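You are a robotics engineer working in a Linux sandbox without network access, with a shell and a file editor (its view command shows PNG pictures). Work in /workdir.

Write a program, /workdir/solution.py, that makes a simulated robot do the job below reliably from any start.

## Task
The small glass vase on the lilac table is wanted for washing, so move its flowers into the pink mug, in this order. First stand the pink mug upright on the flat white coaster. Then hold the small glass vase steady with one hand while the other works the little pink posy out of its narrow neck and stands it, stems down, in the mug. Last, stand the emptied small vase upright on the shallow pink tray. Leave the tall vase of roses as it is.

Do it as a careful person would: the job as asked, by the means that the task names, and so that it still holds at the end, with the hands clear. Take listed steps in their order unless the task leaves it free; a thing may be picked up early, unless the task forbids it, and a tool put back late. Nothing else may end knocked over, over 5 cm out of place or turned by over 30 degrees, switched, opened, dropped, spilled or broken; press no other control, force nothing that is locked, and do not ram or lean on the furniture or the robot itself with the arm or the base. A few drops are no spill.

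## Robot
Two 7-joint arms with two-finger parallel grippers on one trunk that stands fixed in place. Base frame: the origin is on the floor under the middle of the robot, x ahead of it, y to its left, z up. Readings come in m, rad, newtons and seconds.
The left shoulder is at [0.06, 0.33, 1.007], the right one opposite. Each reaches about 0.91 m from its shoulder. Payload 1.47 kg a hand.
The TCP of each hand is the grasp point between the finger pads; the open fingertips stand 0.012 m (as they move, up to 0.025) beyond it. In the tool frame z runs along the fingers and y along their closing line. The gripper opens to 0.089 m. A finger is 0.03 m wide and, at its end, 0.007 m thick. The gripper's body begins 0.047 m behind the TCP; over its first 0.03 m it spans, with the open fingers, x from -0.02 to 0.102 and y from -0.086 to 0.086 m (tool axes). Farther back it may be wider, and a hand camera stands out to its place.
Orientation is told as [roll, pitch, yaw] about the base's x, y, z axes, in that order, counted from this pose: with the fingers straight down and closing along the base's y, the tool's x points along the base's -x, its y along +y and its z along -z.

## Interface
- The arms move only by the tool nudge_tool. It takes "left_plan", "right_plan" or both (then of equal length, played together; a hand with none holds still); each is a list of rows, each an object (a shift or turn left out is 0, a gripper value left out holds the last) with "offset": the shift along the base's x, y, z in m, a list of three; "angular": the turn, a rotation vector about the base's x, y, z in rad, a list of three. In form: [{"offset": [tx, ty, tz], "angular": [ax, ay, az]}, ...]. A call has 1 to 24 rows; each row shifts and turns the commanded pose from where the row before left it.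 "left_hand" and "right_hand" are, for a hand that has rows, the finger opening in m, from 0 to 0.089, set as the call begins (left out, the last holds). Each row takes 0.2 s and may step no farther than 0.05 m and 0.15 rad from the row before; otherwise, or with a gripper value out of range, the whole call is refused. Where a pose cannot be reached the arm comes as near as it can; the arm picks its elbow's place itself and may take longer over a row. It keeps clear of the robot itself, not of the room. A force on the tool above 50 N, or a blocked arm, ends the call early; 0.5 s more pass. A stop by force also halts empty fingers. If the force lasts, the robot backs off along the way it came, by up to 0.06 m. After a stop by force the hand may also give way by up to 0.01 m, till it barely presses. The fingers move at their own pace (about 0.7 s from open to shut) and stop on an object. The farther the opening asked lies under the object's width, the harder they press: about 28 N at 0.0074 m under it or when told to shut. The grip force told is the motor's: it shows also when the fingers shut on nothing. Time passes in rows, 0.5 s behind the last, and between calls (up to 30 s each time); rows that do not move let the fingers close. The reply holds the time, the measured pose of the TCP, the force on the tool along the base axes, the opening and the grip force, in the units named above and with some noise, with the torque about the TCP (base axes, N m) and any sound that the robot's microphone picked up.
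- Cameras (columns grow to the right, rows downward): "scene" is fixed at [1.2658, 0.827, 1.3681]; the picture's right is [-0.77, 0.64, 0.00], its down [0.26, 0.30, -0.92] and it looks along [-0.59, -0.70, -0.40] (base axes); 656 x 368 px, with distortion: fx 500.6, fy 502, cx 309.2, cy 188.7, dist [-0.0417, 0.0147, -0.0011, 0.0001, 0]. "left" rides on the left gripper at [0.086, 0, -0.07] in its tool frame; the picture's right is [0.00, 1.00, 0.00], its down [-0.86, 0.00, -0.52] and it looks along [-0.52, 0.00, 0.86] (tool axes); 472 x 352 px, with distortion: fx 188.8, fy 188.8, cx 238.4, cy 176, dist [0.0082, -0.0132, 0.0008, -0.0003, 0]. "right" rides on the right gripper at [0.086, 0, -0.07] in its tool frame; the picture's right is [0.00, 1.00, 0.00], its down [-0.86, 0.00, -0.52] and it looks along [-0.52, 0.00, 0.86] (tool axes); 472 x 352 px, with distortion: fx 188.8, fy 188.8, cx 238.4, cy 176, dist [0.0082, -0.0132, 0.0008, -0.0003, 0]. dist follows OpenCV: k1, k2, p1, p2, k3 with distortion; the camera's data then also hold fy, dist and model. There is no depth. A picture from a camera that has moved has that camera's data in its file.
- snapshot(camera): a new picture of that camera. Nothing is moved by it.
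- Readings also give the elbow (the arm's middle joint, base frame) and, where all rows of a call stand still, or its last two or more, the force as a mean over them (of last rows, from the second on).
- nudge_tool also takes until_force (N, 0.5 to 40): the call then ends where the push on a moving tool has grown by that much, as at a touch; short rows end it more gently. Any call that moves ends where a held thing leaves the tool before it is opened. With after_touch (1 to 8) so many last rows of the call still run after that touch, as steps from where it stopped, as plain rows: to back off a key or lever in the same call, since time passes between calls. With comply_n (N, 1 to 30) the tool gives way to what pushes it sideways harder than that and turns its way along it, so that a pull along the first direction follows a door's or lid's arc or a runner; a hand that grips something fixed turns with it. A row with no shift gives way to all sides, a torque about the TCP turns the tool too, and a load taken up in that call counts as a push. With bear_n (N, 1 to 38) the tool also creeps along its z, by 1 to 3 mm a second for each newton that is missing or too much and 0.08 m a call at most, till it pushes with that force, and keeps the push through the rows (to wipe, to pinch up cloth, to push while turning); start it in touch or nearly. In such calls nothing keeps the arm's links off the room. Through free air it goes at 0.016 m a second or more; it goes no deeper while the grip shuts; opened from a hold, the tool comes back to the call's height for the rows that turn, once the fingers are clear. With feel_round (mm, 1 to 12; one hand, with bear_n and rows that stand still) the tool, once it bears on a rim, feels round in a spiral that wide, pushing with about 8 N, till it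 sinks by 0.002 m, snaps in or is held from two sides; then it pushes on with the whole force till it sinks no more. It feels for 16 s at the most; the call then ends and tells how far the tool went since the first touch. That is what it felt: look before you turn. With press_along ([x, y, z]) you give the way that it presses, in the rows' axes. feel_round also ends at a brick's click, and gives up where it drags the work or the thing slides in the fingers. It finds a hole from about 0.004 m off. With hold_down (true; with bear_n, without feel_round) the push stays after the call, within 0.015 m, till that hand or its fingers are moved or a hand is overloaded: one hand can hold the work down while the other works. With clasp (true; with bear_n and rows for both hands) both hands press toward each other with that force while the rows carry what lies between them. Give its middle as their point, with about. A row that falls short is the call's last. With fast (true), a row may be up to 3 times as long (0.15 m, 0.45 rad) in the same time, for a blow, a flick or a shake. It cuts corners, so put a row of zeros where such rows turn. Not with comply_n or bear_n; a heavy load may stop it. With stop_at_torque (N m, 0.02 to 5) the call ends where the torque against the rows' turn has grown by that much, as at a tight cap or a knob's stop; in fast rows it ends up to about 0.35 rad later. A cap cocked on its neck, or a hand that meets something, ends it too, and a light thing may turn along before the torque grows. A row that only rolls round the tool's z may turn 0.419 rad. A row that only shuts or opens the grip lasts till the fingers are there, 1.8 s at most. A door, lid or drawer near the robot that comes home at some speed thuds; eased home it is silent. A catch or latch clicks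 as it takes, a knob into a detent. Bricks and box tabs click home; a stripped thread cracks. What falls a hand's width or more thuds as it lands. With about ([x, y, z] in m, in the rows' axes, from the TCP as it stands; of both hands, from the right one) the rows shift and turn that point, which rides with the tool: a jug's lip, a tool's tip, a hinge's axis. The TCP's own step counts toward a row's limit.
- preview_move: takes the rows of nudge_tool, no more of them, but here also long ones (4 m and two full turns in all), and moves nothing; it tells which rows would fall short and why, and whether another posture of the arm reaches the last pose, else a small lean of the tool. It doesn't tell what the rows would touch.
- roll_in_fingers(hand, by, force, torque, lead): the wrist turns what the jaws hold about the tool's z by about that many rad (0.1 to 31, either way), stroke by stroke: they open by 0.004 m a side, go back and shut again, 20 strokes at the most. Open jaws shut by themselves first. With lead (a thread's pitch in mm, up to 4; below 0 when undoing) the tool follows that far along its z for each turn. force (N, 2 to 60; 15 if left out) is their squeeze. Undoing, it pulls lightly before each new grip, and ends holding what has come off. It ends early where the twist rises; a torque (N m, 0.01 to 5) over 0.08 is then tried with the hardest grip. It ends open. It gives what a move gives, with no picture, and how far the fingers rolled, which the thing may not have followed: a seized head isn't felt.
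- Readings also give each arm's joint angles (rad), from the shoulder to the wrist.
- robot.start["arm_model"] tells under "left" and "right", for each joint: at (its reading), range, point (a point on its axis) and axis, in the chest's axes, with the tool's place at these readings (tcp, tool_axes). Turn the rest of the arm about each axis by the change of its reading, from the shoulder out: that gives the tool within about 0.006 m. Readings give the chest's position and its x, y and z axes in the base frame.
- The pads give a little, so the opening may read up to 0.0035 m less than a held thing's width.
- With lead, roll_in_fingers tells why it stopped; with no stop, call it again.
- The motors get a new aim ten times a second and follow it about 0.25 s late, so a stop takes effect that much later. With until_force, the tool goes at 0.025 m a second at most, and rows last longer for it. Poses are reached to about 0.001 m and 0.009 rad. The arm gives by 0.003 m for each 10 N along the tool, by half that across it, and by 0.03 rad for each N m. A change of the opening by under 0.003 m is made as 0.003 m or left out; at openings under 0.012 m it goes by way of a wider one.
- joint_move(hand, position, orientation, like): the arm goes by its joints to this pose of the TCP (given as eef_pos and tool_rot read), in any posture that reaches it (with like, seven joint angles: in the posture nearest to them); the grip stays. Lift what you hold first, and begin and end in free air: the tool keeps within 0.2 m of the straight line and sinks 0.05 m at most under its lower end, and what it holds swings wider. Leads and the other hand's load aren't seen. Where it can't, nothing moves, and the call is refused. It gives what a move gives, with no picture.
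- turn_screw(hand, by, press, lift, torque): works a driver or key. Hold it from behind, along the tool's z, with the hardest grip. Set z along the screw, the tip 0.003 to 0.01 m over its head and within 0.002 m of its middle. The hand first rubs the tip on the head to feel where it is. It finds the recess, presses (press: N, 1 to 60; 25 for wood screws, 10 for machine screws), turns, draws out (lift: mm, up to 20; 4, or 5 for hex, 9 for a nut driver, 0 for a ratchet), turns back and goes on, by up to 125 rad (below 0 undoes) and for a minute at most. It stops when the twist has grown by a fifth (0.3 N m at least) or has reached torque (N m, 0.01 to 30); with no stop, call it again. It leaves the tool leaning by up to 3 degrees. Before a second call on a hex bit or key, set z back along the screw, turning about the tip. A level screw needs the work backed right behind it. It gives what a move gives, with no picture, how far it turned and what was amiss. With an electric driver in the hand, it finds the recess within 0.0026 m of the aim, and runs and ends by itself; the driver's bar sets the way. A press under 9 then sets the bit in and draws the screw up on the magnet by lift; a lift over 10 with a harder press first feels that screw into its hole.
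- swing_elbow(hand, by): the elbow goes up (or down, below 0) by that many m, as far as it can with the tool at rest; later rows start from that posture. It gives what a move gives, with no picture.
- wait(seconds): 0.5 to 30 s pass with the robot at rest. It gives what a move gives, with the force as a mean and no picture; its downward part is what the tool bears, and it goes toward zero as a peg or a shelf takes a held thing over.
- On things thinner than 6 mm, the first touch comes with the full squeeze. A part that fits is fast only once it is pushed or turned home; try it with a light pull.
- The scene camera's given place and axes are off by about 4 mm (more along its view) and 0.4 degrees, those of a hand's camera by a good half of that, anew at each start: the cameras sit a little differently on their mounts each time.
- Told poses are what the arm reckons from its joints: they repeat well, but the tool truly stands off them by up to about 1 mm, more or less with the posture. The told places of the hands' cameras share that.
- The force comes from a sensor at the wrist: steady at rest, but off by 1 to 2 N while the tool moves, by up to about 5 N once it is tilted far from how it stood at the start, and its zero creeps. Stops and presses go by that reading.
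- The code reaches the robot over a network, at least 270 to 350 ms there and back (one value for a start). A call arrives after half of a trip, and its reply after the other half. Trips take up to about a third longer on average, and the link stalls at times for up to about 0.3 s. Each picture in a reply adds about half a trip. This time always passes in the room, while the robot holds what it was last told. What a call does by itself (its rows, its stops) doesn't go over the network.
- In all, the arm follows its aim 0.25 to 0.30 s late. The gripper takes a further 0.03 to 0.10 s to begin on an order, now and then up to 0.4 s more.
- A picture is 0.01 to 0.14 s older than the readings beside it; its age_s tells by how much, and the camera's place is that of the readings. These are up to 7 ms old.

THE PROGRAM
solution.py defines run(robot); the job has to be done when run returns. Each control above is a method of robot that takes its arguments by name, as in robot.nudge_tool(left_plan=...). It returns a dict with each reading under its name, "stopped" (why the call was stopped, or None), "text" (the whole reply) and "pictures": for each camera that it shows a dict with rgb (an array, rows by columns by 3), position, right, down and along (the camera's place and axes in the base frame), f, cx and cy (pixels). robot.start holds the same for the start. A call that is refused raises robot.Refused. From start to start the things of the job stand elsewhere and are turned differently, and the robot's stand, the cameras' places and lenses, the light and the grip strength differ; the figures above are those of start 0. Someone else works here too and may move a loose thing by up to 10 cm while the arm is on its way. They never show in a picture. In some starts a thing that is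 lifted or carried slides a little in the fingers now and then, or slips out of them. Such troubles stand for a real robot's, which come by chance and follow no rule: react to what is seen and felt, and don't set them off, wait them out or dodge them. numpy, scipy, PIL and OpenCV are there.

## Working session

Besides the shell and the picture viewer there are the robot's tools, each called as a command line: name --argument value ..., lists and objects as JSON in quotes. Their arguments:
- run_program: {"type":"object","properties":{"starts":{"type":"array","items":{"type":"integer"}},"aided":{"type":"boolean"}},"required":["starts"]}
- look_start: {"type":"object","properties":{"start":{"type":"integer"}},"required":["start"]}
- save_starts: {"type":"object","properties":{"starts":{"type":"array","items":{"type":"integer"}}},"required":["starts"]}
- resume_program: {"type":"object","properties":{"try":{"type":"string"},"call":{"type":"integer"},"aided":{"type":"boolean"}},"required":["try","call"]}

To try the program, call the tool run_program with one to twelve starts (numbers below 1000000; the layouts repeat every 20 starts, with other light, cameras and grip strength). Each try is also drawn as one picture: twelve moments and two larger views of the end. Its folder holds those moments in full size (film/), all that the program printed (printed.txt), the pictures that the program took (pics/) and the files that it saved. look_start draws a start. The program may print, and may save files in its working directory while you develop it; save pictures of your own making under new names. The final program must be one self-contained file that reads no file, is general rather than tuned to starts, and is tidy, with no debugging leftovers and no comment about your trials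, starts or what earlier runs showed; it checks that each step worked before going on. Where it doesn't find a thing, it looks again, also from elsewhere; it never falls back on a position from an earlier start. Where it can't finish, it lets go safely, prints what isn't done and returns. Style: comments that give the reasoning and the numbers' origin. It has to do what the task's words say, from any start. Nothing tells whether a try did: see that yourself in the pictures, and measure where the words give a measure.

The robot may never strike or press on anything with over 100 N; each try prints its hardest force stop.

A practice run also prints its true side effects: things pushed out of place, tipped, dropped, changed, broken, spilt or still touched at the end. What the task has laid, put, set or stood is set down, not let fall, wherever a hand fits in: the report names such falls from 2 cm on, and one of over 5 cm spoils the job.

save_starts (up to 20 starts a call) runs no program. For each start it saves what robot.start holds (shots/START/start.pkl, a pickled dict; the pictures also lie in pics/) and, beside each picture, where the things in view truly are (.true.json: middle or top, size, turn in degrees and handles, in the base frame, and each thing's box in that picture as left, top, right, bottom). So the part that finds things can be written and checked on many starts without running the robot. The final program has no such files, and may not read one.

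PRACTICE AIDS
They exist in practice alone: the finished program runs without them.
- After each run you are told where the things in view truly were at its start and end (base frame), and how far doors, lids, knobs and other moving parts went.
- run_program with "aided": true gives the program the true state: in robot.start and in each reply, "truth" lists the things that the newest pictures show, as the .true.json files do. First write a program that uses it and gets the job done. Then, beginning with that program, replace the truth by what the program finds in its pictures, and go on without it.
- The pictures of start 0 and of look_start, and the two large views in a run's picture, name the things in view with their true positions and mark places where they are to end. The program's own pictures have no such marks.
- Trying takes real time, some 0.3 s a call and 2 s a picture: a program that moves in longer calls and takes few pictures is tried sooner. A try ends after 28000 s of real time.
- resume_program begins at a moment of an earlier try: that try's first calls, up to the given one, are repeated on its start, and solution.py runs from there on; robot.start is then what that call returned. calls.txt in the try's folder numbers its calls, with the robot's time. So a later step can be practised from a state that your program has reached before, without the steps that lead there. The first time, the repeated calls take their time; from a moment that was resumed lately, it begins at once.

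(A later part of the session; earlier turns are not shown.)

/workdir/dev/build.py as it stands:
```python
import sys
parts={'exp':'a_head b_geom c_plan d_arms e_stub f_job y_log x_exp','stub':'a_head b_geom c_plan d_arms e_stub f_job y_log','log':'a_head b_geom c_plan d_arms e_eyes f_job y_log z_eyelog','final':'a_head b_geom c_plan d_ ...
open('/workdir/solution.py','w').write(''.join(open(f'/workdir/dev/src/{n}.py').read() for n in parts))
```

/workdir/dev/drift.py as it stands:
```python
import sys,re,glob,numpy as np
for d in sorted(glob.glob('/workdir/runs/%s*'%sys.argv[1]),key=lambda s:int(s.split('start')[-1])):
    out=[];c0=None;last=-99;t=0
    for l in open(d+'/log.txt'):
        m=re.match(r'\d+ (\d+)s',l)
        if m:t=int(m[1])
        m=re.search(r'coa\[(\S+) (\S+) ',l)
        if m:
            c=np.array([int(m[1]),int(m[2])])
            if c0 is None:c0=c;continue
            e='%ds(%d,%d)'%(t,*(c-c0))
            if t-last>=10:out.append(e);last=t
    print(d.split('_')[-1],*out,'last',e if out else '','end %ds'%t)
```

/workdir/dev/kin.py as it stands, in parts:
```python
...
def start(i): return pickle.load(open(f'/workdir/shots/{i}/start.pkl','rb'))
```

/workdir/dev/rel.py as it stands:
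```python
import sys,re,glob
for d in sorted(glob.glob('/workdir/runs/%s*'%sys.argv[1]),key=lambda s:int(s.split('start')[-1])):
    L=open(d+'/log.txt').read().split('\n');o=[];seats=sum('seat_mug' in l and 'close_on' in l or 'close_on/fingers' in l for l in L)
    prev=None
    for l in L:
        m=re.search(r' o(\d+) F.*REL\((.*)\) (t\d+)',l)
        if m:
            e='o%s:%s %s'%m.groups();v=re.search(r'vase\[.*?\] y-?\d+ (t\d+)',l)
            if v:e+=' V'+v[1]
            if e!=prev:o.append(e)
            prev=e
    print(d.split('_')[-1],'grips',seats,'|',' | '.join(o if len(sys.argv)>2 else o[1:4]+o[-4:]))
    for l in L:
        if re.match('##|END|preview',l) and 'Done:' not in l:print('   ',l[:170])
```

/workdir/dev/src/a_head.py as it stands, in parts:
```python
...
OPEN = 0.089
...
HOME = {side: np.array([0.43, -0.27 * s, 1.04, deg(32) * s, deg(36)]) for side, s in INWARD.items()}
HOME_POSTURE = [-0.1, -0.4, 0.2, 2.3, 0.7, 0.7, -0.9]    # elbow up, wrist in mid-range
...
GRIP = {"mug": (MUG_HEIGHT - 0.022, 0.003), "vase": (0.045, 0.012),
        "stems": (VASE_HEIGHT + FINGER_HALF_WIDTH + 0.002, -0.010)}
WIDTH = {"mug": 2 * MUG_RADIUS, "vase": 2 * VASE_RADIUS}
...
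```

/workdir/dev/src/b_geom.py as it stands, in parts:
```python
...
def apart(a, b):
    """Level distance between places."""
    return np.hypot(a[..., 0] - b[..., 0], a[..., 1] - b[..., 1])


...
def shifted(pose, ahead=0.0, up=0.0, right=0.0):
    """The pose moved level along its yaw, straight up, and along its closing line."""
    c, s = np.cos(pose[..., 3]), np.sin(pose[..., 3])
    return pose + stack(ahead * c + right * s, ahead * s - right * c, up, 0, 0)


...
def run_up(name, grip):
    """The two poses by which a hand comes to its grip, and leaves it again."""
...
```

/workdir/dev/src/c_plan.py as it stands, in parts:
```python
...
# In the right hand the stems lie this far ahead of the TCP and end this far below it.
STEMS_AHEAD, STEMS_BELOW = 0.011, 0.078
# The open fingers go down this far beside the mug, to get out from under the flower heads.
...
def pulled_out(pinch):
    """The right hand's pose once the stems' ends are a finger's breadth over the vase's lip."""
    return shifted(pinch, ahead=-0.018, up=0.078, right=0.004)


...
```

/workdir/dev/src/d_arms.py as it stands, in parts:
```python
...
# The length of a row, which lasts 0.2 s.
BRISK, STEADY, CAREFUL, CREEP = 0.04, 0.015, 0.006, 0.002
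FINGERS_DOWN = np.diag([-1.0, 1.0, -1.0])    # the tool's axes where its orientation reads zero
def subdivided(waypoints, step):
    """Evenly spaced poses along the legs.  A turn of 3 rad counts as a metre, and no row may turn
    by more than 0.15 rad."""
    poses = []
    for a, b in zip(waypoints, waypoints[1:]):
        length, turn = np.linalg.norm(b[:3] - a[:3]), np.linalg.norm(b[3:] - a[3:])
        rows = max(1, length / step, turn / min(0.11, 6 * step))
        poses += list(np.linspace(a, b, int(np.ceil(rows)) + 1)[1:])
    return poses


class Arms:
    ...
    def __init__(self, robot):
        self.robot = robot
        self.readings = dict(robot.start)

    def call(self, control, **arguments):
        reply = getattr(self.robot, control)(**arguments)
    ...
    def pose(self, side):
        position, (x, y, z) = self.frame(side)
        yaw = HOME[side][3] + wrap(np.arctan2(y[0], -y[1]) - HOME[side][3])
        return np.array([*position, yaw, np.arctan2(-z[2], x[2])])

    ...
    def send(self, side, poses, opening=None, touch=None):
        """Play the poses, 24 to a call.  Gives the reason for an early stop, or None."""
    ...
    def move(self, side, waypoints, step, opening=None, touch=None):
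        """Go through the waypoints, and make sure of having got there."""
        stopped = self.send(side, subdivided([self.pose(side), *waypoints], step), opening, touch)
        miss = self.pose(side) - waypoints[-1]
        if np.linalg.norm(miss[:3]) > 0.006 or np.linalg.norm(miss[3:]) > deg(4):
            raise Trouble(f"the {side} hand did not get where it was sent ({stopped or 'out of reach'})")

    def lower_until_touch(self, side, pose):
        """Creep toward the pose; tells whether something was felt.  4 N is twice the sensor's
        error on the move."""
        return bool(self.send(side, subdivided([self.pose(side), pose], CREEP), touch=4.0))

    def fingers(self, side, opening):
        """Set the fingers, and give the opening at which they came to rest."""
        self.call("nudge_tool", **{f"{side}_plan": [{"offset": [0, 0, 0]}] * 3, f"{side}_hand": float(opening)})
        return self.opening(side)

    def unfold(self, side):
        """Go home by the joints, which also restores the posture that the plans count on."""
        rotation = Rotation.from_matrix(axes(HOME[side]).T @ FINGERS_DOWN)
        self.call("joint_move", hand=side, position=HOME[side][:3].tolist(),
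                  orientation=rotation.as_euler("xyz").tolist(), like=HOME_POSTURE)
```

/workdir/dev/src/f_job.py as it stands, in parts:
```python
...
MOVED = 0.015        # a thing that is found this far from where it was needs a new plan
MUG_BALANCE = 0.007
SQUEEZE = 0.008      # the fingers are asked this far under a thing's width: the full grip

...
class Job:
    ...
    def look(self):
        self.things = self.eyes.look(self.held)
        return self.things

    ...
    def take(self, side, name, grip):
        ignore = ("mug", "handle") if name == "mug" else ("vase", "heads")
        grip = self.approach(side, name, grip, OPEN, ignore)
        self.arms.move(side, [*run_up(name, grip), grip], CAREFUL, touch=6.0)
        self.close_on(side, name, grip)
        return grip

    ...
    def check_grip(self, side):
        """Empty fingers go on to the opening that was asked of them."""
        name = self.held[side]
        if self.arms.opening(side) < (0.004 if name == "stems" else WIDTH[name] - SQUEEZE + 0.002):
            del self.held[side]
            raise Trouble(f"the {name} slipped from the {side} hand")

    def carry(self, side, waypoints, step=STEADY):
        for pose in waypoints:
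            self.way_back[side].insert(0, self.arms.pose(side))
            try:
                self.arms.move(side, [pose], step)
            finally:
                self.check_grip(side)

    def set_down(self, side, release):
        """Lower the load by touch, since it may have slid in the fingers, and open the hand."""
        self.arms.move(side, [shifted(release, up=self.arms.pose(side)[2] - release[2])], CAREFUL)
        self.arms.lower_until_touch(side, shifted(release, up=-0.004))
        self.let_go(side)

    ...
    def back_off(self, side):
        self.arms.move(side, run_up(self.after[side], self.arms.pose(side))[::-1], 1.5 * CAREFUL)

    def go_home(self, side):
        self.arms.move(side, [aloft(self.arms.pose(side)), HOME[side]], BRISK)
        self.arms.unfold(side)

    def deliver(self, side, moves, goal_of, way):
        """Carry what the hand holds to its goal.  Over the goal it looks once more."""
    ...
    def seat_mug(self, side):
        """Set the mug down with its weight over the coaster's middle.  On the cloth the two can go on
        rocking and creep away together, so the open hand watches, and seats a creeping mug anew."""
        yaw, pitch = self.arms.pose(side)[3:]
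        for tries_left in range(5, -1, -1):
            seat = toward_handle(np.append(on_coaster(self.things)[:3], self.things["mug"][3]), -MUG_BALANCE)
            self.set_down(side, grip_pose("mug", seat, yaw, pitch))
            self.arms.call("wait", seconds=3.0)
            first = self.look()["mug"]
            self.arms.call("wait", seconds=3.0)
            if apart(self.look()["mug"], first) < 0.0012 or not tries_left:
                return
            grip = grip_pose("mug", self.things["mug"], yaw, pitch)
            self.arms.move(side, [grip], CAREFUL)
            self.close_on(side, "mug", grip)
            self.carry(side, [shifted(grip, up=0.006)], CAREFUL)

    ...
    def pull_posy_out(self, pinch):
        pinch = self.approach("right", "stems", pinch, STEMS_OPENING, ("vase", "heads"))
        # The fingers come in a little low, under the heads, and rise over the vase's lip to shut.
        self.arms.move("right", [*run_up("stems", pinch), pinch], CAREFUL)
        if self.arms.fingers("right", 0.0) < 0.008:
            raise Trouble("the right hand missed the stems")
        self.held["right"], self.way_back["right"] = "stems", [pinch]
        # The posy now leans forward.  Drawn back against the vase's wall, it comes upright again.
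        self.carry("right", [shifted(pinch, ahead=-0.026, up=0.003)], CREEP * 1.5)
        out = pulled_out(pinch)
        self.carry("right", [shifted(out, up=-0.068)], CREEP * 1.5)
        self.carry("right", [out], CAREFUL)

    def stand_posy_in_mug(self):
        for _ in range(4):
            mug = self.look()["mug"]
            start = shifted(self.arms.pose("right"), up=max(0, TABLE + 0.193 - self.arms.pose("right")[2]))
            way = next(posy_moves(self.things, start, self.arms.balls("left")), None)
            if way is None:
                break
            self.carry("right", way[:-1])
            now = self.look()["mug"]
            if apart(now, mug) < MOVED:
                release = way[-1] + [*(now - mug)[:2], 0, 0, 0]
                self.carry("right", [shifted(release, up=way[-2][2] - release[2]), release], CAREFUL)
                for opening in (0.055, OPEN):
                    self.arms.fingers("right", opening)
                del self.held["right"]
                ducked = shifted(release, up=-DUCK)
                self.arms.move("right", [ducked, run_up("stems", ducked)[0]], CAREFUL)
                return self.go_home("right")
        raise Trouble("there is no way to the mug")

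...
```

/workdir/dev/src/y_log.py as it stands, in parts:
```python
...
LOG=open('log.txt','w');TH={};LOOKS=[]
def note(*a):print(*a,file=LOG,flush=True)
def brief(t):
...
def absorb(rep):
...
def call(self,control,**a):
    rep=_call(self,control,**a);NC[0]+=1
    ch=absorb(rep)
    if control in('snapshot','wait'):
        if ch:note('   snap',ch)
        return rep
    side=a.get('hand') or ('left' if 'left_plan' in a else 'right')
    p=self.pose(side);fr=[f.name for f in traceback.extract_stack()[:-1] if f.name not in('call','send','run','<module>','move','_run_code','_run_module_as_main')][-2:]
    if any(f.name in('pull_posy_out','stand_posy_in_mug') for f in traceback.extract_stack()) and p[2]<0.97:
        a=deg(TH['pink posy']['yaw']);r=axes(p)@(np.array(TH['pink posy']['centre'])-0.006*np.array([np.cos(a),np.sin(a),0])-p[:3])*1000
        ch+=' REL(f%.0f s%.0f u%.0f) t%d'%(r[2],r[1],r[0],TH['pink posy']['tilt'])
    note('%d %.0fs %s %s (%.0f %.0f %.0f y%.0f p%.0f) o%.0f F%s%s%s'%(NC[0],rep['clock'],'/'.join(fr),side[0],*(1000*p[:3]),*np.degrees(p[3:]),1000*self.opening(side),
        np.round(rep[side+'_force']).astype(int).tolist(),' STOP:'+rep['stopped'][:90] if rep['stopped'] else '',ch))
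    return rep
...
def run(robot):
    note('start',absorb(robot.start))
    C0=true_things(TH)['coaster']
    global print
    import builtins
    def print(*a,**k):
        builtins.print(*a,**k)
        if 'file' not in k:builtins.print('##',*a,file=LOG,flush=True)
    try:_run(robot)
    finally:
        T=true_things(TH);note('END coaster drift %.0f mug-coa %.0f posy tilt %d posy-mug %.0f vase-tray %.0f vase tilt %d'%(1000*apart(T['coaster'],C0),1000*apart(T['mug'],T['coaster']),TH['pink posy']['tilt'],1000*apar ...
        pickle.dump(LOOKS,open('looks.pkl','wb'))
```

View /workdir/runs/023_start30/film.png

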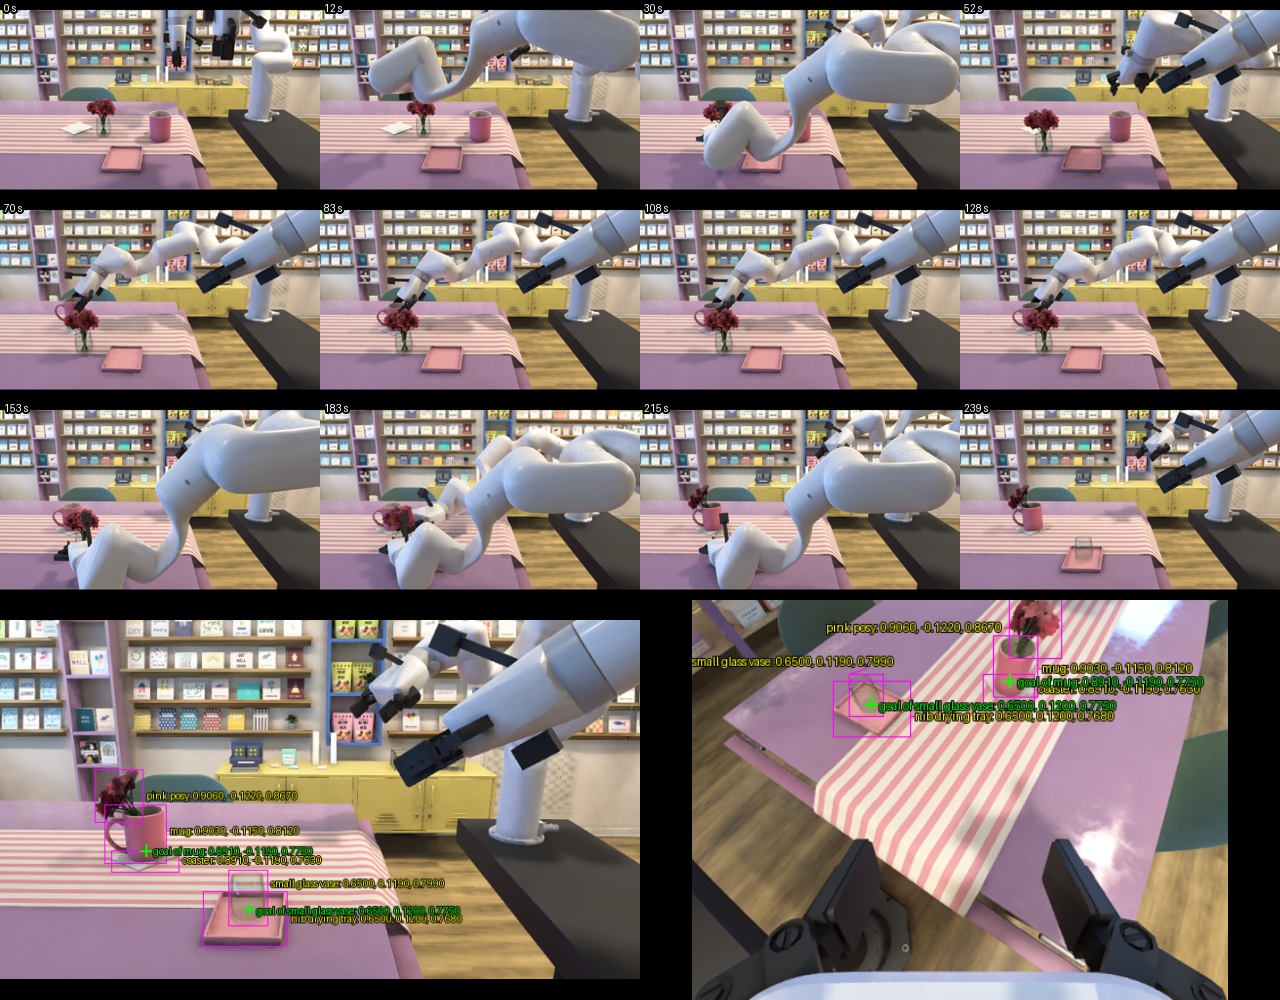

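```bash
cd /workdir/dev; python3 - <<'E'
p='src/a_head.py';s=open(p).read()
s=s.replace('FINGER_HALF_WIDTH + 0.002, -0.010)','FINGER_HALF_WIDTH + 0.002, -0.015)')
open(p,'w').write(s)
p='src/c_plan.py';s=open(p).read()
s=s.replace("ahead=-0.018, up=0.078, right=0.004","ahead=-0.02, up=0.078, right=0.004").replace("STEMS_AHEAD, STEMS_BELOW = 0.011","STEMS_AHEAD, STEMS_BELOW = 0.008")
open(p,'w').write(s)
p='src/d_arms.py';s=open(p).read()
s=s.replace("BRISK, STEADY, CAREFUL, CREEP = 0.04, 0.015, 0.006, 0.002","BRISK, STEADY, CAREFUL, CREEP = 0.045, 0.022, 0.01, 0.002")
s=s.replace("min(0.11, 6 * step)","min(0.13, 6 * step)")
s=s.replace('''        return bool(self.send(side, subdivided([self.pose(side), pose], CREEP), touch=4.0))''','''        near = shifted(pose, up=min(0.01, self.pose(side)[2] - pose[2]))
        poses = subdivided([self.pose(side), near], 2 * CREEP) + subdivided([near, pose], CREEP)
        return bool(self.send(side, poses, touch=4.0))''')
s=s.replace("[{\"offset\": [0, 0, 0]}] * 3","[{\"offset\": [0, 0, 0]}] * 2")
s=s.replace('''        self.call("joint_move", hand=side, position=HOME[side][:3].tolist(),
                  orientation=rotation.as_euler("xyz").tolist(), like=HOME_POSTURE)
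''','''        self.call("joint_move", hand=side, position=HOME[side][:3].tolist(),
                  orientation=rotation.as_euler("xyz").tolist(), like=HOME_POSTURE)
        self.home_joints[side] = self.joints(side)

    def joints(self, side):
        return np.array(self.readings[f"{side}_joint angles"])
''').replace("        self.readings = dict(robot.start)\n","        self.readings = dict(robot.start)\n        self.home_joints = {}\n")
open(p,'w').write(s)
p='src/f_job.py';s=open(p).read()
s=s.replace('''        self.arms.move(side, [*run_up(name, grip), grip], CAREFUL, touch=6.0)
''','''        self.arms.move(side, [*run_up(name, grip), grip], CAREFUL, touch=6.0 if name == "mug" else None)
''')
s=s.replace('''        for pose in waypoints:
            self.way_back[side].insert(0, self.arms.pose(side))
            try:
                self.arms.move(side, [pose], step)
            finally:
                self.check_grip(side)
''','''        self.way_back[side][:0] = [*waypoints[-2::-1], self.arms.pose(side)]
        try:
            self.arms.move(side, waypoints, step)
        finally:
            self.check_grip(side)
''')
s=s.replace('''        self.arms.move(side, [shifted(release, up=self.arms.pose(side)[2] - release[2])], CAREFUL)
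''','''        if apart(self.arms.pose(side), release) > 0.002:
            self.arms.move(side, [shifted(release, up=self.arms.pose(side)[2] - release[2])], CAREFUL)
''')
s=s.replace("[::-1], 1.5 * CAREFUL)","[::-1], CAREFUL)")
s=s.replace('''        self.arms.unfold(side)

    def deliver''','''        if np.abs(self.arms.joints(side) - self.arms.home_joints[side]).max() > 0.3:
            self.arms.unfold(side)

    def deliver''')
s=s.replace('range(5, -1, -1)','range(3, -1, -1)').replace('''            self.arms.call("wait", seconds=3.0)
            first''','''            first''').replace("seconds=3.0","seconds=2.0")
s=s.replace('''        self.carry("right", [shifted(pinch, ahead=-0.026, up=0.003)], CREEP * 1.5)
        out = pulled_out(pinch)
        self.carry("right", [shifted(out, up=-0.068)], CREEP * 1.5)
        self.carry("right", [out], CAREFUL)
''','''        out = pulled_out(pinch)
        self.carry("right", [shifted(pinch, ahead=-0.029, up=0.003), shifted(out, up=-0.068), out], 0.006)
''')
s=s.replace('''                self.carry("right", [shifted(release, up=way[-2][2] - release[2]), release], CAREFUL)
                for opening in (0.055, OPEN):
''','''                self.carry("right", [shifted(release, up=way[-2][2] - release[2]), release], CAREFUL)
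                release = shifted(release, ahead=-BIAS)
                self.carry("right", [release], 0.005)
                for opening in (0.055, OPEN):
''')
s=s.replace("MUG_BALANCE = 0.007","MUG_BALANCE = 0.007\nBIAS = 0.018")
open(p,'w').write(s)
p='src/y_log.py';s=open(p).read()
s=s.replace("    ch=absorb(rep)\n","    ch=absorb(rep)\n    if rep['clock']>LIMIT:raise Stop\n").replace("def note(","LIMIT=210\nclass Stop(Exception):pass\ndef note(",1).replace("    try:_run(robot)\n","    try:_run(robot)\n    except Stop:print('cut off')\n")
open(p,'w').write(s)
E
cat > src/x_exp.py <<'E'

_r1=_run
def _run(robot):
    global BIAS
    BIAS=[0.012,0.018,0.024][int(robot.start['pictures']['scene']['rgb'].sum())%3];note('## BIAS',BIAS)
    _r1(robot)
_pp=Job.stand_posy_in_mug
def pp(self):
    _pp(self)
    if TH['pink posy']['tilt']>60:self.look();raise Stop
Job.stand_posy_in_mug=pp
E
python3 build.py exp
```

```text
(no output)
```

run_program --starts '[21,43,25,27,29,33,40,26,28,32,36,38]' --aided true

```text
start 21: the program crashed; ended at 8 s after 3 calls; force stops 0; side effects: none; picture: runs/024_start21/film.png
truly, at the start (base frame, m): mug middle [0.584, -0.262, 0.809], turned -1.0 degrees; coaster middle [0.709, -0.283, 0.764], turned -93.0 degrees; small glass vase middle [0.75, -0.06, 0.795], turned -90.0 degrees; pink posy middle [0.75, -0.066, 0.835], turned -90.0 degrees; staff mug top [0.566, -0.262, 0.768], turned -1.0 degrees; nib drying tray middle [0.65, 0.12, 0.768], turned -90.0 degrees
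truly, at the end (base frame, m): mug middle [0.584, -0.262, 0.809], turned -1.0 degrees; coaster middle [0.709, -0.283, 0.764], turned -93.0 degrees; small glass vase middle [0.75, -0.06, 0.795], turned -90.0 degrees; pink posy middle [0.75, -0.066, 0.835], turned -90.0 degrees; staff mug top [0.566, -0.262, 0.768], turned -1.0 degrees; nib drying tray middle [0.65, 0.12, 0.768], turned -90.0 degrees
Traceback (most recent call last):
  File "solution.py", line 949, in run
    try:_run(robot)
        ~~~~^^^^^^^
  File "solution.py", line 959, in _run
    _r1(robot)
    ~~~^^^^^^^
  File "solution.py", line 882, in run
    things = job.look()
  File "solution.py", line 656, in look
    self.things = self.eyes.look(self.held)
                  ~~~~~~~~~~~~~~^^^^^^^^^^^
  File "solution.py", line 594, in look
    pics={c:self.arms.call('snapshot',camera=c)['pictures'][c] for c in('scene','left','right')}
            ~~~~~~~~~~~~~~^^^^^^^^^^^^^^^^^^^^^
  File "solution.py", line 921, in call
    if rep['clock']>LIMIT:raise Stop
       ~~~^^^^^^^^^
KeyError: 'clock'

start 43: the program crashed; ended at 6 s after 3 calls; force stops 0; side effects: none; picture: runs/024_start43/film.png
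truly, at the start (base frame, m): mug middle [0.503, -0.165, 0.809], turned 151.0 degrees; coaster middle [0.821, -0.059, 0.763], turned 99.0 degrees; small glass vase middle [0.75, 0.04, 0.795], turned -90.0 degrees; pink posy middle [0.75, 0.034, 0.835], turned -90.0 degrees; staff mug top [0.519, -0.174, 0.768], turned 151.0 degrees; nib drying tray middle [0.65, 0.22, 0.768], turned -90.0 degrees
truly, at the end (base frame, m): mug middle [0.503, -0.165, 0.809], turned 151.0 degrees; coaster middle [0.821, -0.059, 0.763], turned 99.0 degrees; small glass vase middle [0.75, 0.04, 0.795], turned -90.0 degrees; pink posy middle [0.75, 0.034, 0.835], turned -90.0 degrees; staff mug top [0.519, -0.174, 0.768], turned 151.0 degrees; nib drying tray middle [0.65, 0.22, 0.768], turned -90.0 degrees
Traceback (most recent call last):
  File "solution.py", line 949, in run
    try:_run(robot)
        ~~~~^^^^^^^
  File "solution.py", line 959, in _run
    _r1(robot)
    ~~~^^^^^^^
  File "solution.py", line 882, in run
    things = job.look()
  File "solution.py", line 656, in look
    self.things = self.eyes.look(self.held)
                  ~~~~~~~~~~~~~~^^^^^^^^^^^
  File "solution.py", line 594, in look
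    pics={c:self.arms.call('snapshot',camera=c)['pictures'][c] for c in('scene','left','right')}
            ~~~~~~~~~~~~~~^^^^^^^^^^^^^^^^^^^^^
  File "solution.py", line 921, in call
    if rep['clock']>LIMIT:raise Stop
       ~~~^^^^^^^^^
KeyError: 'clock'

start 25: the program crashed; ended at 6 s after 3 calls; force stops 0; side effects: none; picture: runs/024_start25/film.png
truly, at the start (base frame, m): mug middle [0.499, -0.074, 0.808], turned 45.0 degrees; coaster middle [0.709, -0.182, 0.764], turned -93.0 degrees; small glass vase middle [0.75, 0.04, 0.795], turned -90.0 degrees; pink posy middle [0.75, 0.034, 0.835], turned -90.0 degrees; staff mug top [0.486, -0.087, 0.768], turned 45.0 degrees; nib drying tray middle [0.65, 0.22, 0.768], turned -90.0 degrees
truly, at the end (base frame, m): mug middle [0.499, -0.074, 0.808], turned 45.0 degrees; coaster middle [0.709, -0.182, 0.764], turned -93.0 degrees; small glass vase middle [0.75, 0.04, 0.795], turned -90.0 degrees; pink posy middle [0.75, 0.034, 0.835], turned -90.0 degrees; staff mug top [0.486, -0.087, 0.768], turned 45.0 degrees; nib drying tray middle [0.65, 0.22, 0.768], turned -90.0 degrees
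Traceback (most recent call last):
  File "solution.py", line 949, in run
    try:_run(robot)
        ~~~~^^^^^^^
  File "solution.py", line 959, in _run
    _r1(robot)
    ~~~^^^^^^^
  File "solution.py", line 882, in run
    things = job.look()
  File "solution.py", line 656, in look
    self.things = self.eyes.look(self.held)
                  ~~~~~~~~~~~~~~^^^^^^^^^^^
  File "solution.py", line 594, in look
    pics={c:self.arms.call('snapshot',camera=c)['pictures'][c] for c in('scene','left','right')}
            ~~~~~~~~~~~~~~^^^^^^^^^^^^^^^^^^^^^
  File "solution.py", line 921, in call
    if rep['clock']>LIMIT:raise Stop
       ~~~^^^^^^^^^
KeyError: 'clock'

start 27: the program crashed; ended at 6 s after 3 calls; force stops 0; side effects: none; picture: runs/024_start27/film.png
truly, at the start (base frame, m): mug middle [0.551, -0.084, 0.808], turned 126.0 degrees; coaster middle [0.709, -0.182, 0.764], turned -92.0 degrees; small glass vase middle [0.75, 0.04, 0.795], turned -90.0 degrees; pink posy middle [0.75, 0.034, 0.835], turned -90.0 degrees; staff mug top [0.561, -0.098, 0.768], turned 126.0 degrees; nib drying tray middle [0.65, 0.22, 0.768], turned -90.0 degrees
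truly, at the end (base frame, m): mug middle [0.551, -0.084, 0.808], turned 126.0 degrees; coaster middle [0.709, -0.182, 0.764], turned -92.0 degrees; small glass vase middle [0.75, 0.04, 0.795], turned -90.0 degrees; pink posy middle [0.75, 0.034, 0.835], turned -90.0 degrees; staff mug top [0.561, -0.098, 0.768], turned 126.0 degrees; nib drying tray middle [0.65, 0.22, 0.768], turned -90.0 degrees
Traceback (most recent call last):
  File "solution.py", line 949, in run
    try:_run(robot)
        ~~~~^^^^^^^
  File "solution.py", line 959, in _run
    _r1(robot)
    ~~~^^^^^^^
  File "solution.py", line 882, in run
    things = job.look()
  File "solution.py", line 656, in look
    self.things = self.eyes.look(self.held)
                  ~~~~~~~~~~~~~~^^^^^^^^^^^
  File "solution.py", line 594, in look
    pics={c:self.arms.call('snapshot',camera=c)['pictures'][c] for c in('scene','left','right')}
            ~~~~~~~~~~~~~~^^^^^^^^^^^^^^^^^^^^^
  File "solution.py", line 921, in call
    if rep['clock']>LIMIT:raise Stop
       ~~~^^^^^^^^^
KeyError: 'clock'

start 29: the program crashed; ended at 6 s after 3 calls; force stops 0; side effects: none; picture: runs/024_start29/film.png
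truly, at the start (base frame, m): mug middle [0.489, 0.081, 0.808], turned -68.0 degrees; coaster middle [0.809, -0.07, 0.763], turned 10.0 degrees; small glass vase middle [0.75, 0.04, 0.795], turned -90.0 degrees; pink posy middle [0.75, 0.034, 0.835], turned -90.0 degrees; staff mug top [0.482, 0.098, 0.768], turned -68.0 degrees; nib drying tray middle [0.65, 0.221, 0.768], turned -90.0 degrees
truly, at the end (base frame, m): mug middle [0.489, 0.081, 0.808], turned -68.0 degrees; coaster middle [0.809, -0.07, 0.763], turned 10.0 degrees; small glass vase middle [0.75, 0.04, 0.795], turned -90.0 degrees; pink posy middle [0.75, 0.034, 0.835], turned -90.0 degrees; staff mug top [0.482, 0.098, 0.768], turned -68.0 degrees; nib drying tray middle [0.65, 0.221, 0.768], turned -90.0 degrees
Traceback (most recent call last):
  File "solution.py", line 949, in run
    try:_run(robot)
        ~~~~^^^^^^^
  File "solution.py", line 959, in _run
    _r1(robot)
    ~~~^^^^^^^
  File "solution.py", line 882, in run
    things = job.look()
  File "solution.py", line 656, in look
    self.things = self.eyes.look(self.held)
                  ~~~~~~~~~~~~~~^^^^^^^^^^^
  File "solution.py", line 594, in look
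    pics={c:self.arms.call('snapshot',camera=c)['pictures'][c] for c in('scene','left','right')}
            ~~~~~~~~~~~~~~^^^^^^^^^^^^^^^^^^^^^
  File "solution.py", line 921, in call
    if rep['clock']>LIMIT:raise Stop
       ~~~^^^^^^^^^
KeyError: 'clock'

start 33: the program crashed; ended at 6 s after 3 calls; force stops 0; side effects: none; picture: runs/024_start33/film.png
truly, at the start (base frame, m): mug middle [0.52, -0.106, 0.809], turned 164.0 degrees; coaster middle [0.708, -0.131, 0.764], turned -91.0 degrees; small glass vase middle [0.75, 0.09, 0.795], turned -90.0 degrees; pink posy middle [0.75, 0.084, 0.835], turned -90.0 degrees; staff mug top [0.538, -0.112, 0.768], turned 164.0 degrees; nib drying tray middle [0.65, 0.27, 0.768], turned -90.0 degrees
truly, at the end (base frame, m): mug middle [0.52, -0.106, 0.809], turned 164.0 degrees; coaster middle [0.708, -0.131, 0.764], turned -91.0 degrees; small glass vase middle [0.75, 0.09, 0.795], turned -90.0 degrees; pink posy middle [0.75, 0.084, 0.835], turned -90.0 degrees; staff mug top [0.538, -0.112, 0.768], turned 164.0 degrees; nib drying tray middle [0.65, 0.27, 0.768], turned -90.0 degrees
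Traceback (most recent call last):
  File "solution.py", line 949, in run
    try:_run(robot)
        ~~~~^^^^^^^
  File "solution.py", line 959, in _run
    _r1(robot)
    ~~~^^^^^^^
  File "solution.py", line 882, in run
    things = job.look()
  File "solution.py", line 656, in look
    self.things = self.eyes.look(self.held)
                  ~~~~~~~~~~~~~~^^^^^^^^^^^
  File "solution.py", line 594, in look
    pics={c:self.arms.call('snapshot',camera=c)['pictures'][c] for c in('scene','left','right')}
            ~~~~~~~~~~~~~~^^^^^^^^^^^^^^^^^^^^^
  File "solution.py", line 921, in call
    if rep['clock']>LIMIT:raise Stop
       ~~~^^^^^^^^^
KeyError: 'clock'

start 40: the program crashed; ended at 6 s after 3 calls; force stops 0; side effects: none; picture: runs/024_start40/film.png
truly, at the start (base frame, m): mug middle [0.629, 0.008, 0.808], turned -119.0 degrees; coaster middle [0.608, -0.141, 0.763], turned -130.0 degrees; small glass vase middle [0.8, -0.01, 0.795], turned -90.0 degrees; pink posy middle [0.8, -0.016, 0.835], turned -90.0 degrees; staff mug top [0.638, 0.024, 0.768], turned -119.0 degrees; nib drying tray middle [0.7, 0.17, 0.768], turned -90.0 degrees
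truly, at the end (base frame, m): mug middle [0.629, 0.008, 0.808], turned -119.0 degrees; coaster middle [0.608, -0.141, 0.763], turned -130.0 degrees; small glass vase middle [0.8, -0.01, 0.795], turned -90.0 degrees; pink posy middle [0.8, -0.016, 0.835], turned -90.0 degrees; staff mug top [0.638, 0.024, 0.768], turned -119.0 degrees; nib drying tray middle [0.7, 0.17, 0.768], turned -90.0 degrees
Traceback (most recent call last):
  File "solution.py", line 949, in run
    try:_run(robot)
        ~~~~^^^^^^^
  File "solution.py", line 959, in _run
    _r1(robot)
    ~~~^^^^^^^
  File "solution.py", line 882, in run
    things = job.look()
  File "solution.py", line 656, in look
    self.things = self.eyes.look(self.held)
                  ~~~~~~~~~~~~~~^^^^^^^^^^^
  File "solution.py", line 594, in look
    pics={c:self.arms.call('snapshot',camera=c)['pictures'][c] for c in('scene','left','right')}
            ~~~~~~~~~~~~~~^^^^^^^^^^^^^^^^^^^^^
  File "solution.py", line 921, in call
    if rep['clock']>LIMIT:raise Stop
       ~~~^^^^^^^^^
KeyError: 'clock'

start 26: the program crashed; ended at 6 s after 3 calls; force stops 0; side effects: none; picture: runs/024_start26/film.png
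truly, at the start (base frame, m): mug middle [0.587, -0.155, 0.809], turned 68.0 degrees; coaster middle [0.755, -0.068, 0.763], turned 35.0 degrees; small glass vase middle [0.75, 0.04, 0.795], turned -90.0 degrees; pink posy middle [0.75, 0.034, 0.835], turned -90.0 degrees; staff mug top [0.58, -0.173, 0.768], turned 68.0 degrees; nib drying tray middle [0.65, 0.22, 0.768], turned -90.0 degrees
truly, at the end (base frame, m): mug middle [0.587, -0.155, 0.809], turned 68.0 degrees; coaster middle [0.755, -0.068, 0.763], turned 35.0 degrees; small glass vase middle [0.75, 0.04, 0.795], turned -90.0 degrees; pink posy middle [0.75, 0.034, 0.835], turned -90.0 degrees; staff mug top [0.58, -0.173, 0.768], turned 68.0 degrees; nib drying tray middle [0.65, 0.22, 0.768], turned -90.0 degrees
Traceback (most recent call last):
  File "solution.py", line 949, in run
    try:_run(robot)
        ~~~~^^^^^^^
  File "solution.py", line 959, in _run
    _r1(robot)
    ~~~^^^^^^^
  File "solution.py", line 882, in run
    things = job.look()
  File "solution.py", line 656, in look
    self.things = self.eyes.look(self.held)
                  ~~~~~~~~~~~~~~^^^^^^^^^^^
  File "solution.py", line 594, in look
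    pics={c:self.arms.call('snapshot',camera=c)['pictures'][c] for c in('scene','left','right')}
            ~~~~~~~~~~~~~~^^^^^^^^^^^^^^^^^^^^^
  File "solution.py", line 921, in call
    if rep['clock']>LIMIT:raise Stop
       ~~~^^^^^^^^^
KeyError: 'clock'

start 28: the program crashed; ended at 6 s after 3 calls; force stops 0; side effects: none; picture: runs/024_start28/film.png
truly, at the start (base frame, m): mug middle [0.498, 0.118, 0.808], turned -155.0 degrees; coaster middle [0.674, -0.084, 0.764], turned 89.0 degrees; small glass vase middle [0.75, 0.14, 0.795], turned -90.0 degrees; pink posy middle [0.75, 0.134, 0.835], turned -90.0 degrees; staff mug top [0.514, 0.126, 0.768], turned -155.0 degrees; nib drying tray middle [0.65, 0.32, 0.768], turned -90.0 degrees
truly, at the end (base frame, m): mug middle [0.498, 0.118, 0.808], turned -155.0 degrees; coaster middle [0.674, -0.084, 0.764], turned 89.0 degrees; small glass vase middle [0.75, 0.14, 0.795], turned -90.0 degrees; pink posy middle [0.75, 0.134, 0.835], turned -90.0 degrees; staff mug top [0.514, 0.126, 0.768], turned -155.0 degrees; nib drying tray middle [0.65, 0.32, 0.768], turned -90.0 degrees
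Traceback (most recent call last):
  File "solution.py", line 949, in run
    try:_run(robot)
        ~~~~^^^^^^^
  File "solution.py", line 959, in _run
    _r1(robot)
    ~~~^^^^^^^
  File "solution.py", line 882, in run
    things = job.look()
  File "solution.py", line 656, in look
    self.things = self.eyes.look(self.held)
                  ~~~~~~~~~~~~~~^^^^^^^^^^^
  File "solution.py", line 594, in look
    pics={c:self.arms.call('snapshot',camera=c)['pictures'][c] for c in('scene','left','right')}
            ~~~~~~~~~~~~~~^^^^^^^^^^^^^^^^^^^^^
  File "solution.py", line 921, in call
    if rep['clock']>LIMIT:raise Stop
       ~~~^^^^^^^^^
KeyError: 'clock'

start 32: the program crashed; ended at 6 s after 3 calls; force stops 0; side effects: none; picture: runs/024_start32/film.png
truly, at the start (base frame, m): mug middle [0.506, -0.014, 0.808], turned 86.0 degrees; coaster middle [0.637, -0.003, 0.763], turned -104.0 degrees; small glass vase middle [0.75, 0.09, 0.795], turned -90.0 degrees; pink posy middle [0.75, 0.084, 0.835], turned -90.0 degrees; staff mug top [0.505, -0.032, 0.768], turned 86.0 degrees; nib drying tray middle [0.65, 0.27, 0.768], turned -90.0 degrees
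truly, at the end (base frame, m): mug middle [0.506, -0.014, 0.808], turned 86.0 degrees; coaster middle [0.637, -0.003, 0.763], turned -104.0 degrees; small glass vase middle [0.75, 0.09, 0.795], turned -90.0 degrees; pink posy middle [0.75, 0.084, 0.835], turned -90.0 degrees; staff mug top [0.505, -0.032, 0.768], turned 86.0 degrees; nib drying tray middle [0.65, 0.27, 0.768], turned -90.0 degrees
Traceback (most recent call last):
  File "solution.py", line 949, in run
    try:_run(robot)
        ~~~~^^^^^^^
  File "solution.py", line 959, in _run
    _r1(robot)
    ~~~^^^^^^^
  File "solution.py", line 882, in run
    things = job.look()
  File "solution.py", line 656, in look
    self.things = self.eyes.look(self.held)
                  ~~~~~~~~~~~~~~^^^^^^^^^^^
  File "solution.py", line 594, in look
    pics={c:self.arms.call('snapshot',camera=c)['pictures'][c] for c in('scene','left','right')}
            ~~~~~~~~~~~~~~^^^^^^^^^^^^^^^^^^^^^
  File "solution.py", line 921, in call
    if rep['clock']>LIMIT:raise Stop
       ~~~^^^^^^^^^
KeyError: 'clock'

start 36: the program crashed; ended at 7 s after 3 calls; force stops 0; side effects: none; picture: runs/024_start36/film.png
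truly, at the start (base frame, m): mug middle [0.649, -0.093, 0.808], turned -57.0 degrees; coaster middle [0.703, -0.278, 0.764], turned -15.0 degrees; small glass vase middle [0.8, -0.06, 0.795], turned -90.0 degrees; pink posy middle [0.8, -0.066, 0.835], turned -90.0 degrees; staff mug top [0.639, -0.078, 0.768], turned -57.0 degrees; nib drying tray middle [0.7, 0.12, 0.768], turned -90.0 degrees
truly, at the end (base frame, m): mug middle [0.649, -0.093, 0.808], turned -57.0 degrees; coaster middle [0.703, -0.278, 0.764], turned -15.0 degrees; small glass vase middle [0.8, -0.06, 0.795], turned -90.0 degrees; pink posy middle [0.8, -0.066, 0.835], turned -90.0 degrees; staff mug top [0.639, -0.078, 0.768], turned -57.0 degrees; nib drying tray middle [0.7, 0.12, 0.768], turned -90.0 degrees
Traceback (most recent call last):
  File "solution.py", line 949, in run
    try:_run(robot)
        ~~~~^^^^^^^
  File "solution.py", line 959, in _run
    _r1(robot)
    ~~~^^^^^^^
  File "solution.py", line 882, in run
    things = job.look()
  File "solution.py", line 656, in look
    self.things = self.eyes.look(self.held)
                  ~~~~~~~~~~~~~~^^^^^^^^^^^
  File "solution.py", line 594, in look
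    pics={c:self.arms.call('snapshot',camera=c)['pictures'][c] for c in('scene','left','right')}
            ~~~~~~~~~~~~~~^^^^^^^^^^^^^^^^^^^^^
  File "solution.py", line 921, in call
    if rep['clock']>LIMIT:raise Stop
       ~~~^^^^^^^^^
KeyError: 'clock'

start 38: the program crashed; ended at 6 s after 3 calls; force stops 0; side effects: none; picture: runs/024_start38/film.png
truly, at the start (base frame, m): mug middle [0.547, -0.142, 0.809], turned 155.0 degrees; coaster middle [0.786, -0.064, 0.763], turned 91.0 degrees; small glass vase middle [0.75, 0.04, 0.795], turned -90.0 degrees; pink posy middle [0.75, 0.034, 0.835], turned -90.0 degrees; staff mug top [0.564, -0.15, 0.768], turned 155.0 degrees; nib drying tray middle [0.65, 0.22, 0.768], turned -90.0 degrees
truly, at the end (base frame, m): mug middle [0.547, -0.142, 0.809], turned 155.0 degrees; coaster middle [0.786, -0.064, 0.763], turned 91.0 degrees; small glass vase middle [0.75, 0.04, 0.795], turned -90.0 degrees; pink posy middle [0.75, 0.034, 0.835], turned -90.0 degrees; staff mug top [0.564, -0.15, 0.768], turned 155.0 degrees; nib drying tray middle [0.65, 0.22, 0.768], turned -90.0 degrees
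Traceback (most recent call last):
  File "solution.py", line 949, in run
    try:_run(robot)
        ~~~~^^^^^^^
  File "solution.py", line 959, in _run
    _r1(robot)
    ~~~^^^^^^^
  File "solution.py", line 882, in run
    things = job.look()
  File "solution.py", line 656, in look
    self.things = self.eyes.look(self.held)
                  ~~~~~~~~~~~~~~^^^^^^^^^^^
  File "solution.py", line 594, in look
    pics={c:self.arms.call('snapshot',camera=c)['pictures'][c] for c in('scene','left','right')}
            ~~~~~~~~~~~~~~^^^^^^^^^^^^^^^^^^^^^
  File "solution.py", line 921, in call
    if rep['clock']>LIMIT:raise Stop
       ~~~^^^^^^^^^
KeyError: 'clock'
```

```bash
cd /workdir; python3 dev/rel.py 024; python3 dev/drift.py 024|grep -v 'last  end'
```

```text
start21 grips 0 | 
    ## BIAS 0.018
    END coaster drift 0 mug-coa 146 posy tilt 0 posy-mug 269 vase-tray 206 vase tilt 0
start25 grips 0 | 
    ## BIAS 0.024
    END coaster drift 0 mug-coa 243 posy tilt 0 posy-mug 291 vase-tray 206 vase tilt 0
start26 grips 0 | 
    ## BIAS 0.018
    END coaster drift 0 mug-coa 204 posy tilt 0 posy-mug 268 vase-tray 206 vase tilt 0
start27 grips 0 | 
    ## BIAS 0.024
    END coaster drift 0 mug-coa 168 posy tilt 0 posy-mug 230 vase-tray 206 vase tilt 0
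start28 grips 0 | 
    ## BIAS 0.018
    END coaster drift 0 mug-coa 263 posy tilt 0 posy-mug 235 vase-tray 206 vase tilt 0
start29 grips 0 | 
    ## BIAS 0.024
    END coaster drift 0 mug-coa 368 posy tilt 0 posy-mug 276 vase-tray 207 vase tilt 0
start32 grips 0 | 
    ## BIAS 0.012
    END coaster drift 0 mug-coa 136 posy tilt 0 posy-mug 272 vase-tray 206 vase tilt 0
start33 grips 0 | 
    ## BIAS 0.024
    END coaster drift 0 mug-coa 171 posy tilt 0 posy-mug 288 vase-tray 206 vase tilt 0
start36 grips 0 | 
    ## BIAS 0.024
    END coaster drift 0 mug-coa 211 posy tilt 0 posy-mug 162 vase-tray 206 vase tilt 0
start38 grips 0 | 
    ## BIAS 0.018
    END coaster drift 0 mug-coa 238 posy tilt 0 posy-mug 261 vase-tray 206 vase tilt 0
start40 grips 0 | 
    ## BIAS 0.012
    END coaster drift 0 mug-coa 168 posy tilt 0 posy-mug 167 vase-tray 206 vase tilt 0
start43 grips 0 | 
    ## BIAS 0.012
    END coaster drift 0 mug-coa 323 posy tilt 0 posy-mug 311 vase-tray 206 vase tilt 0
```

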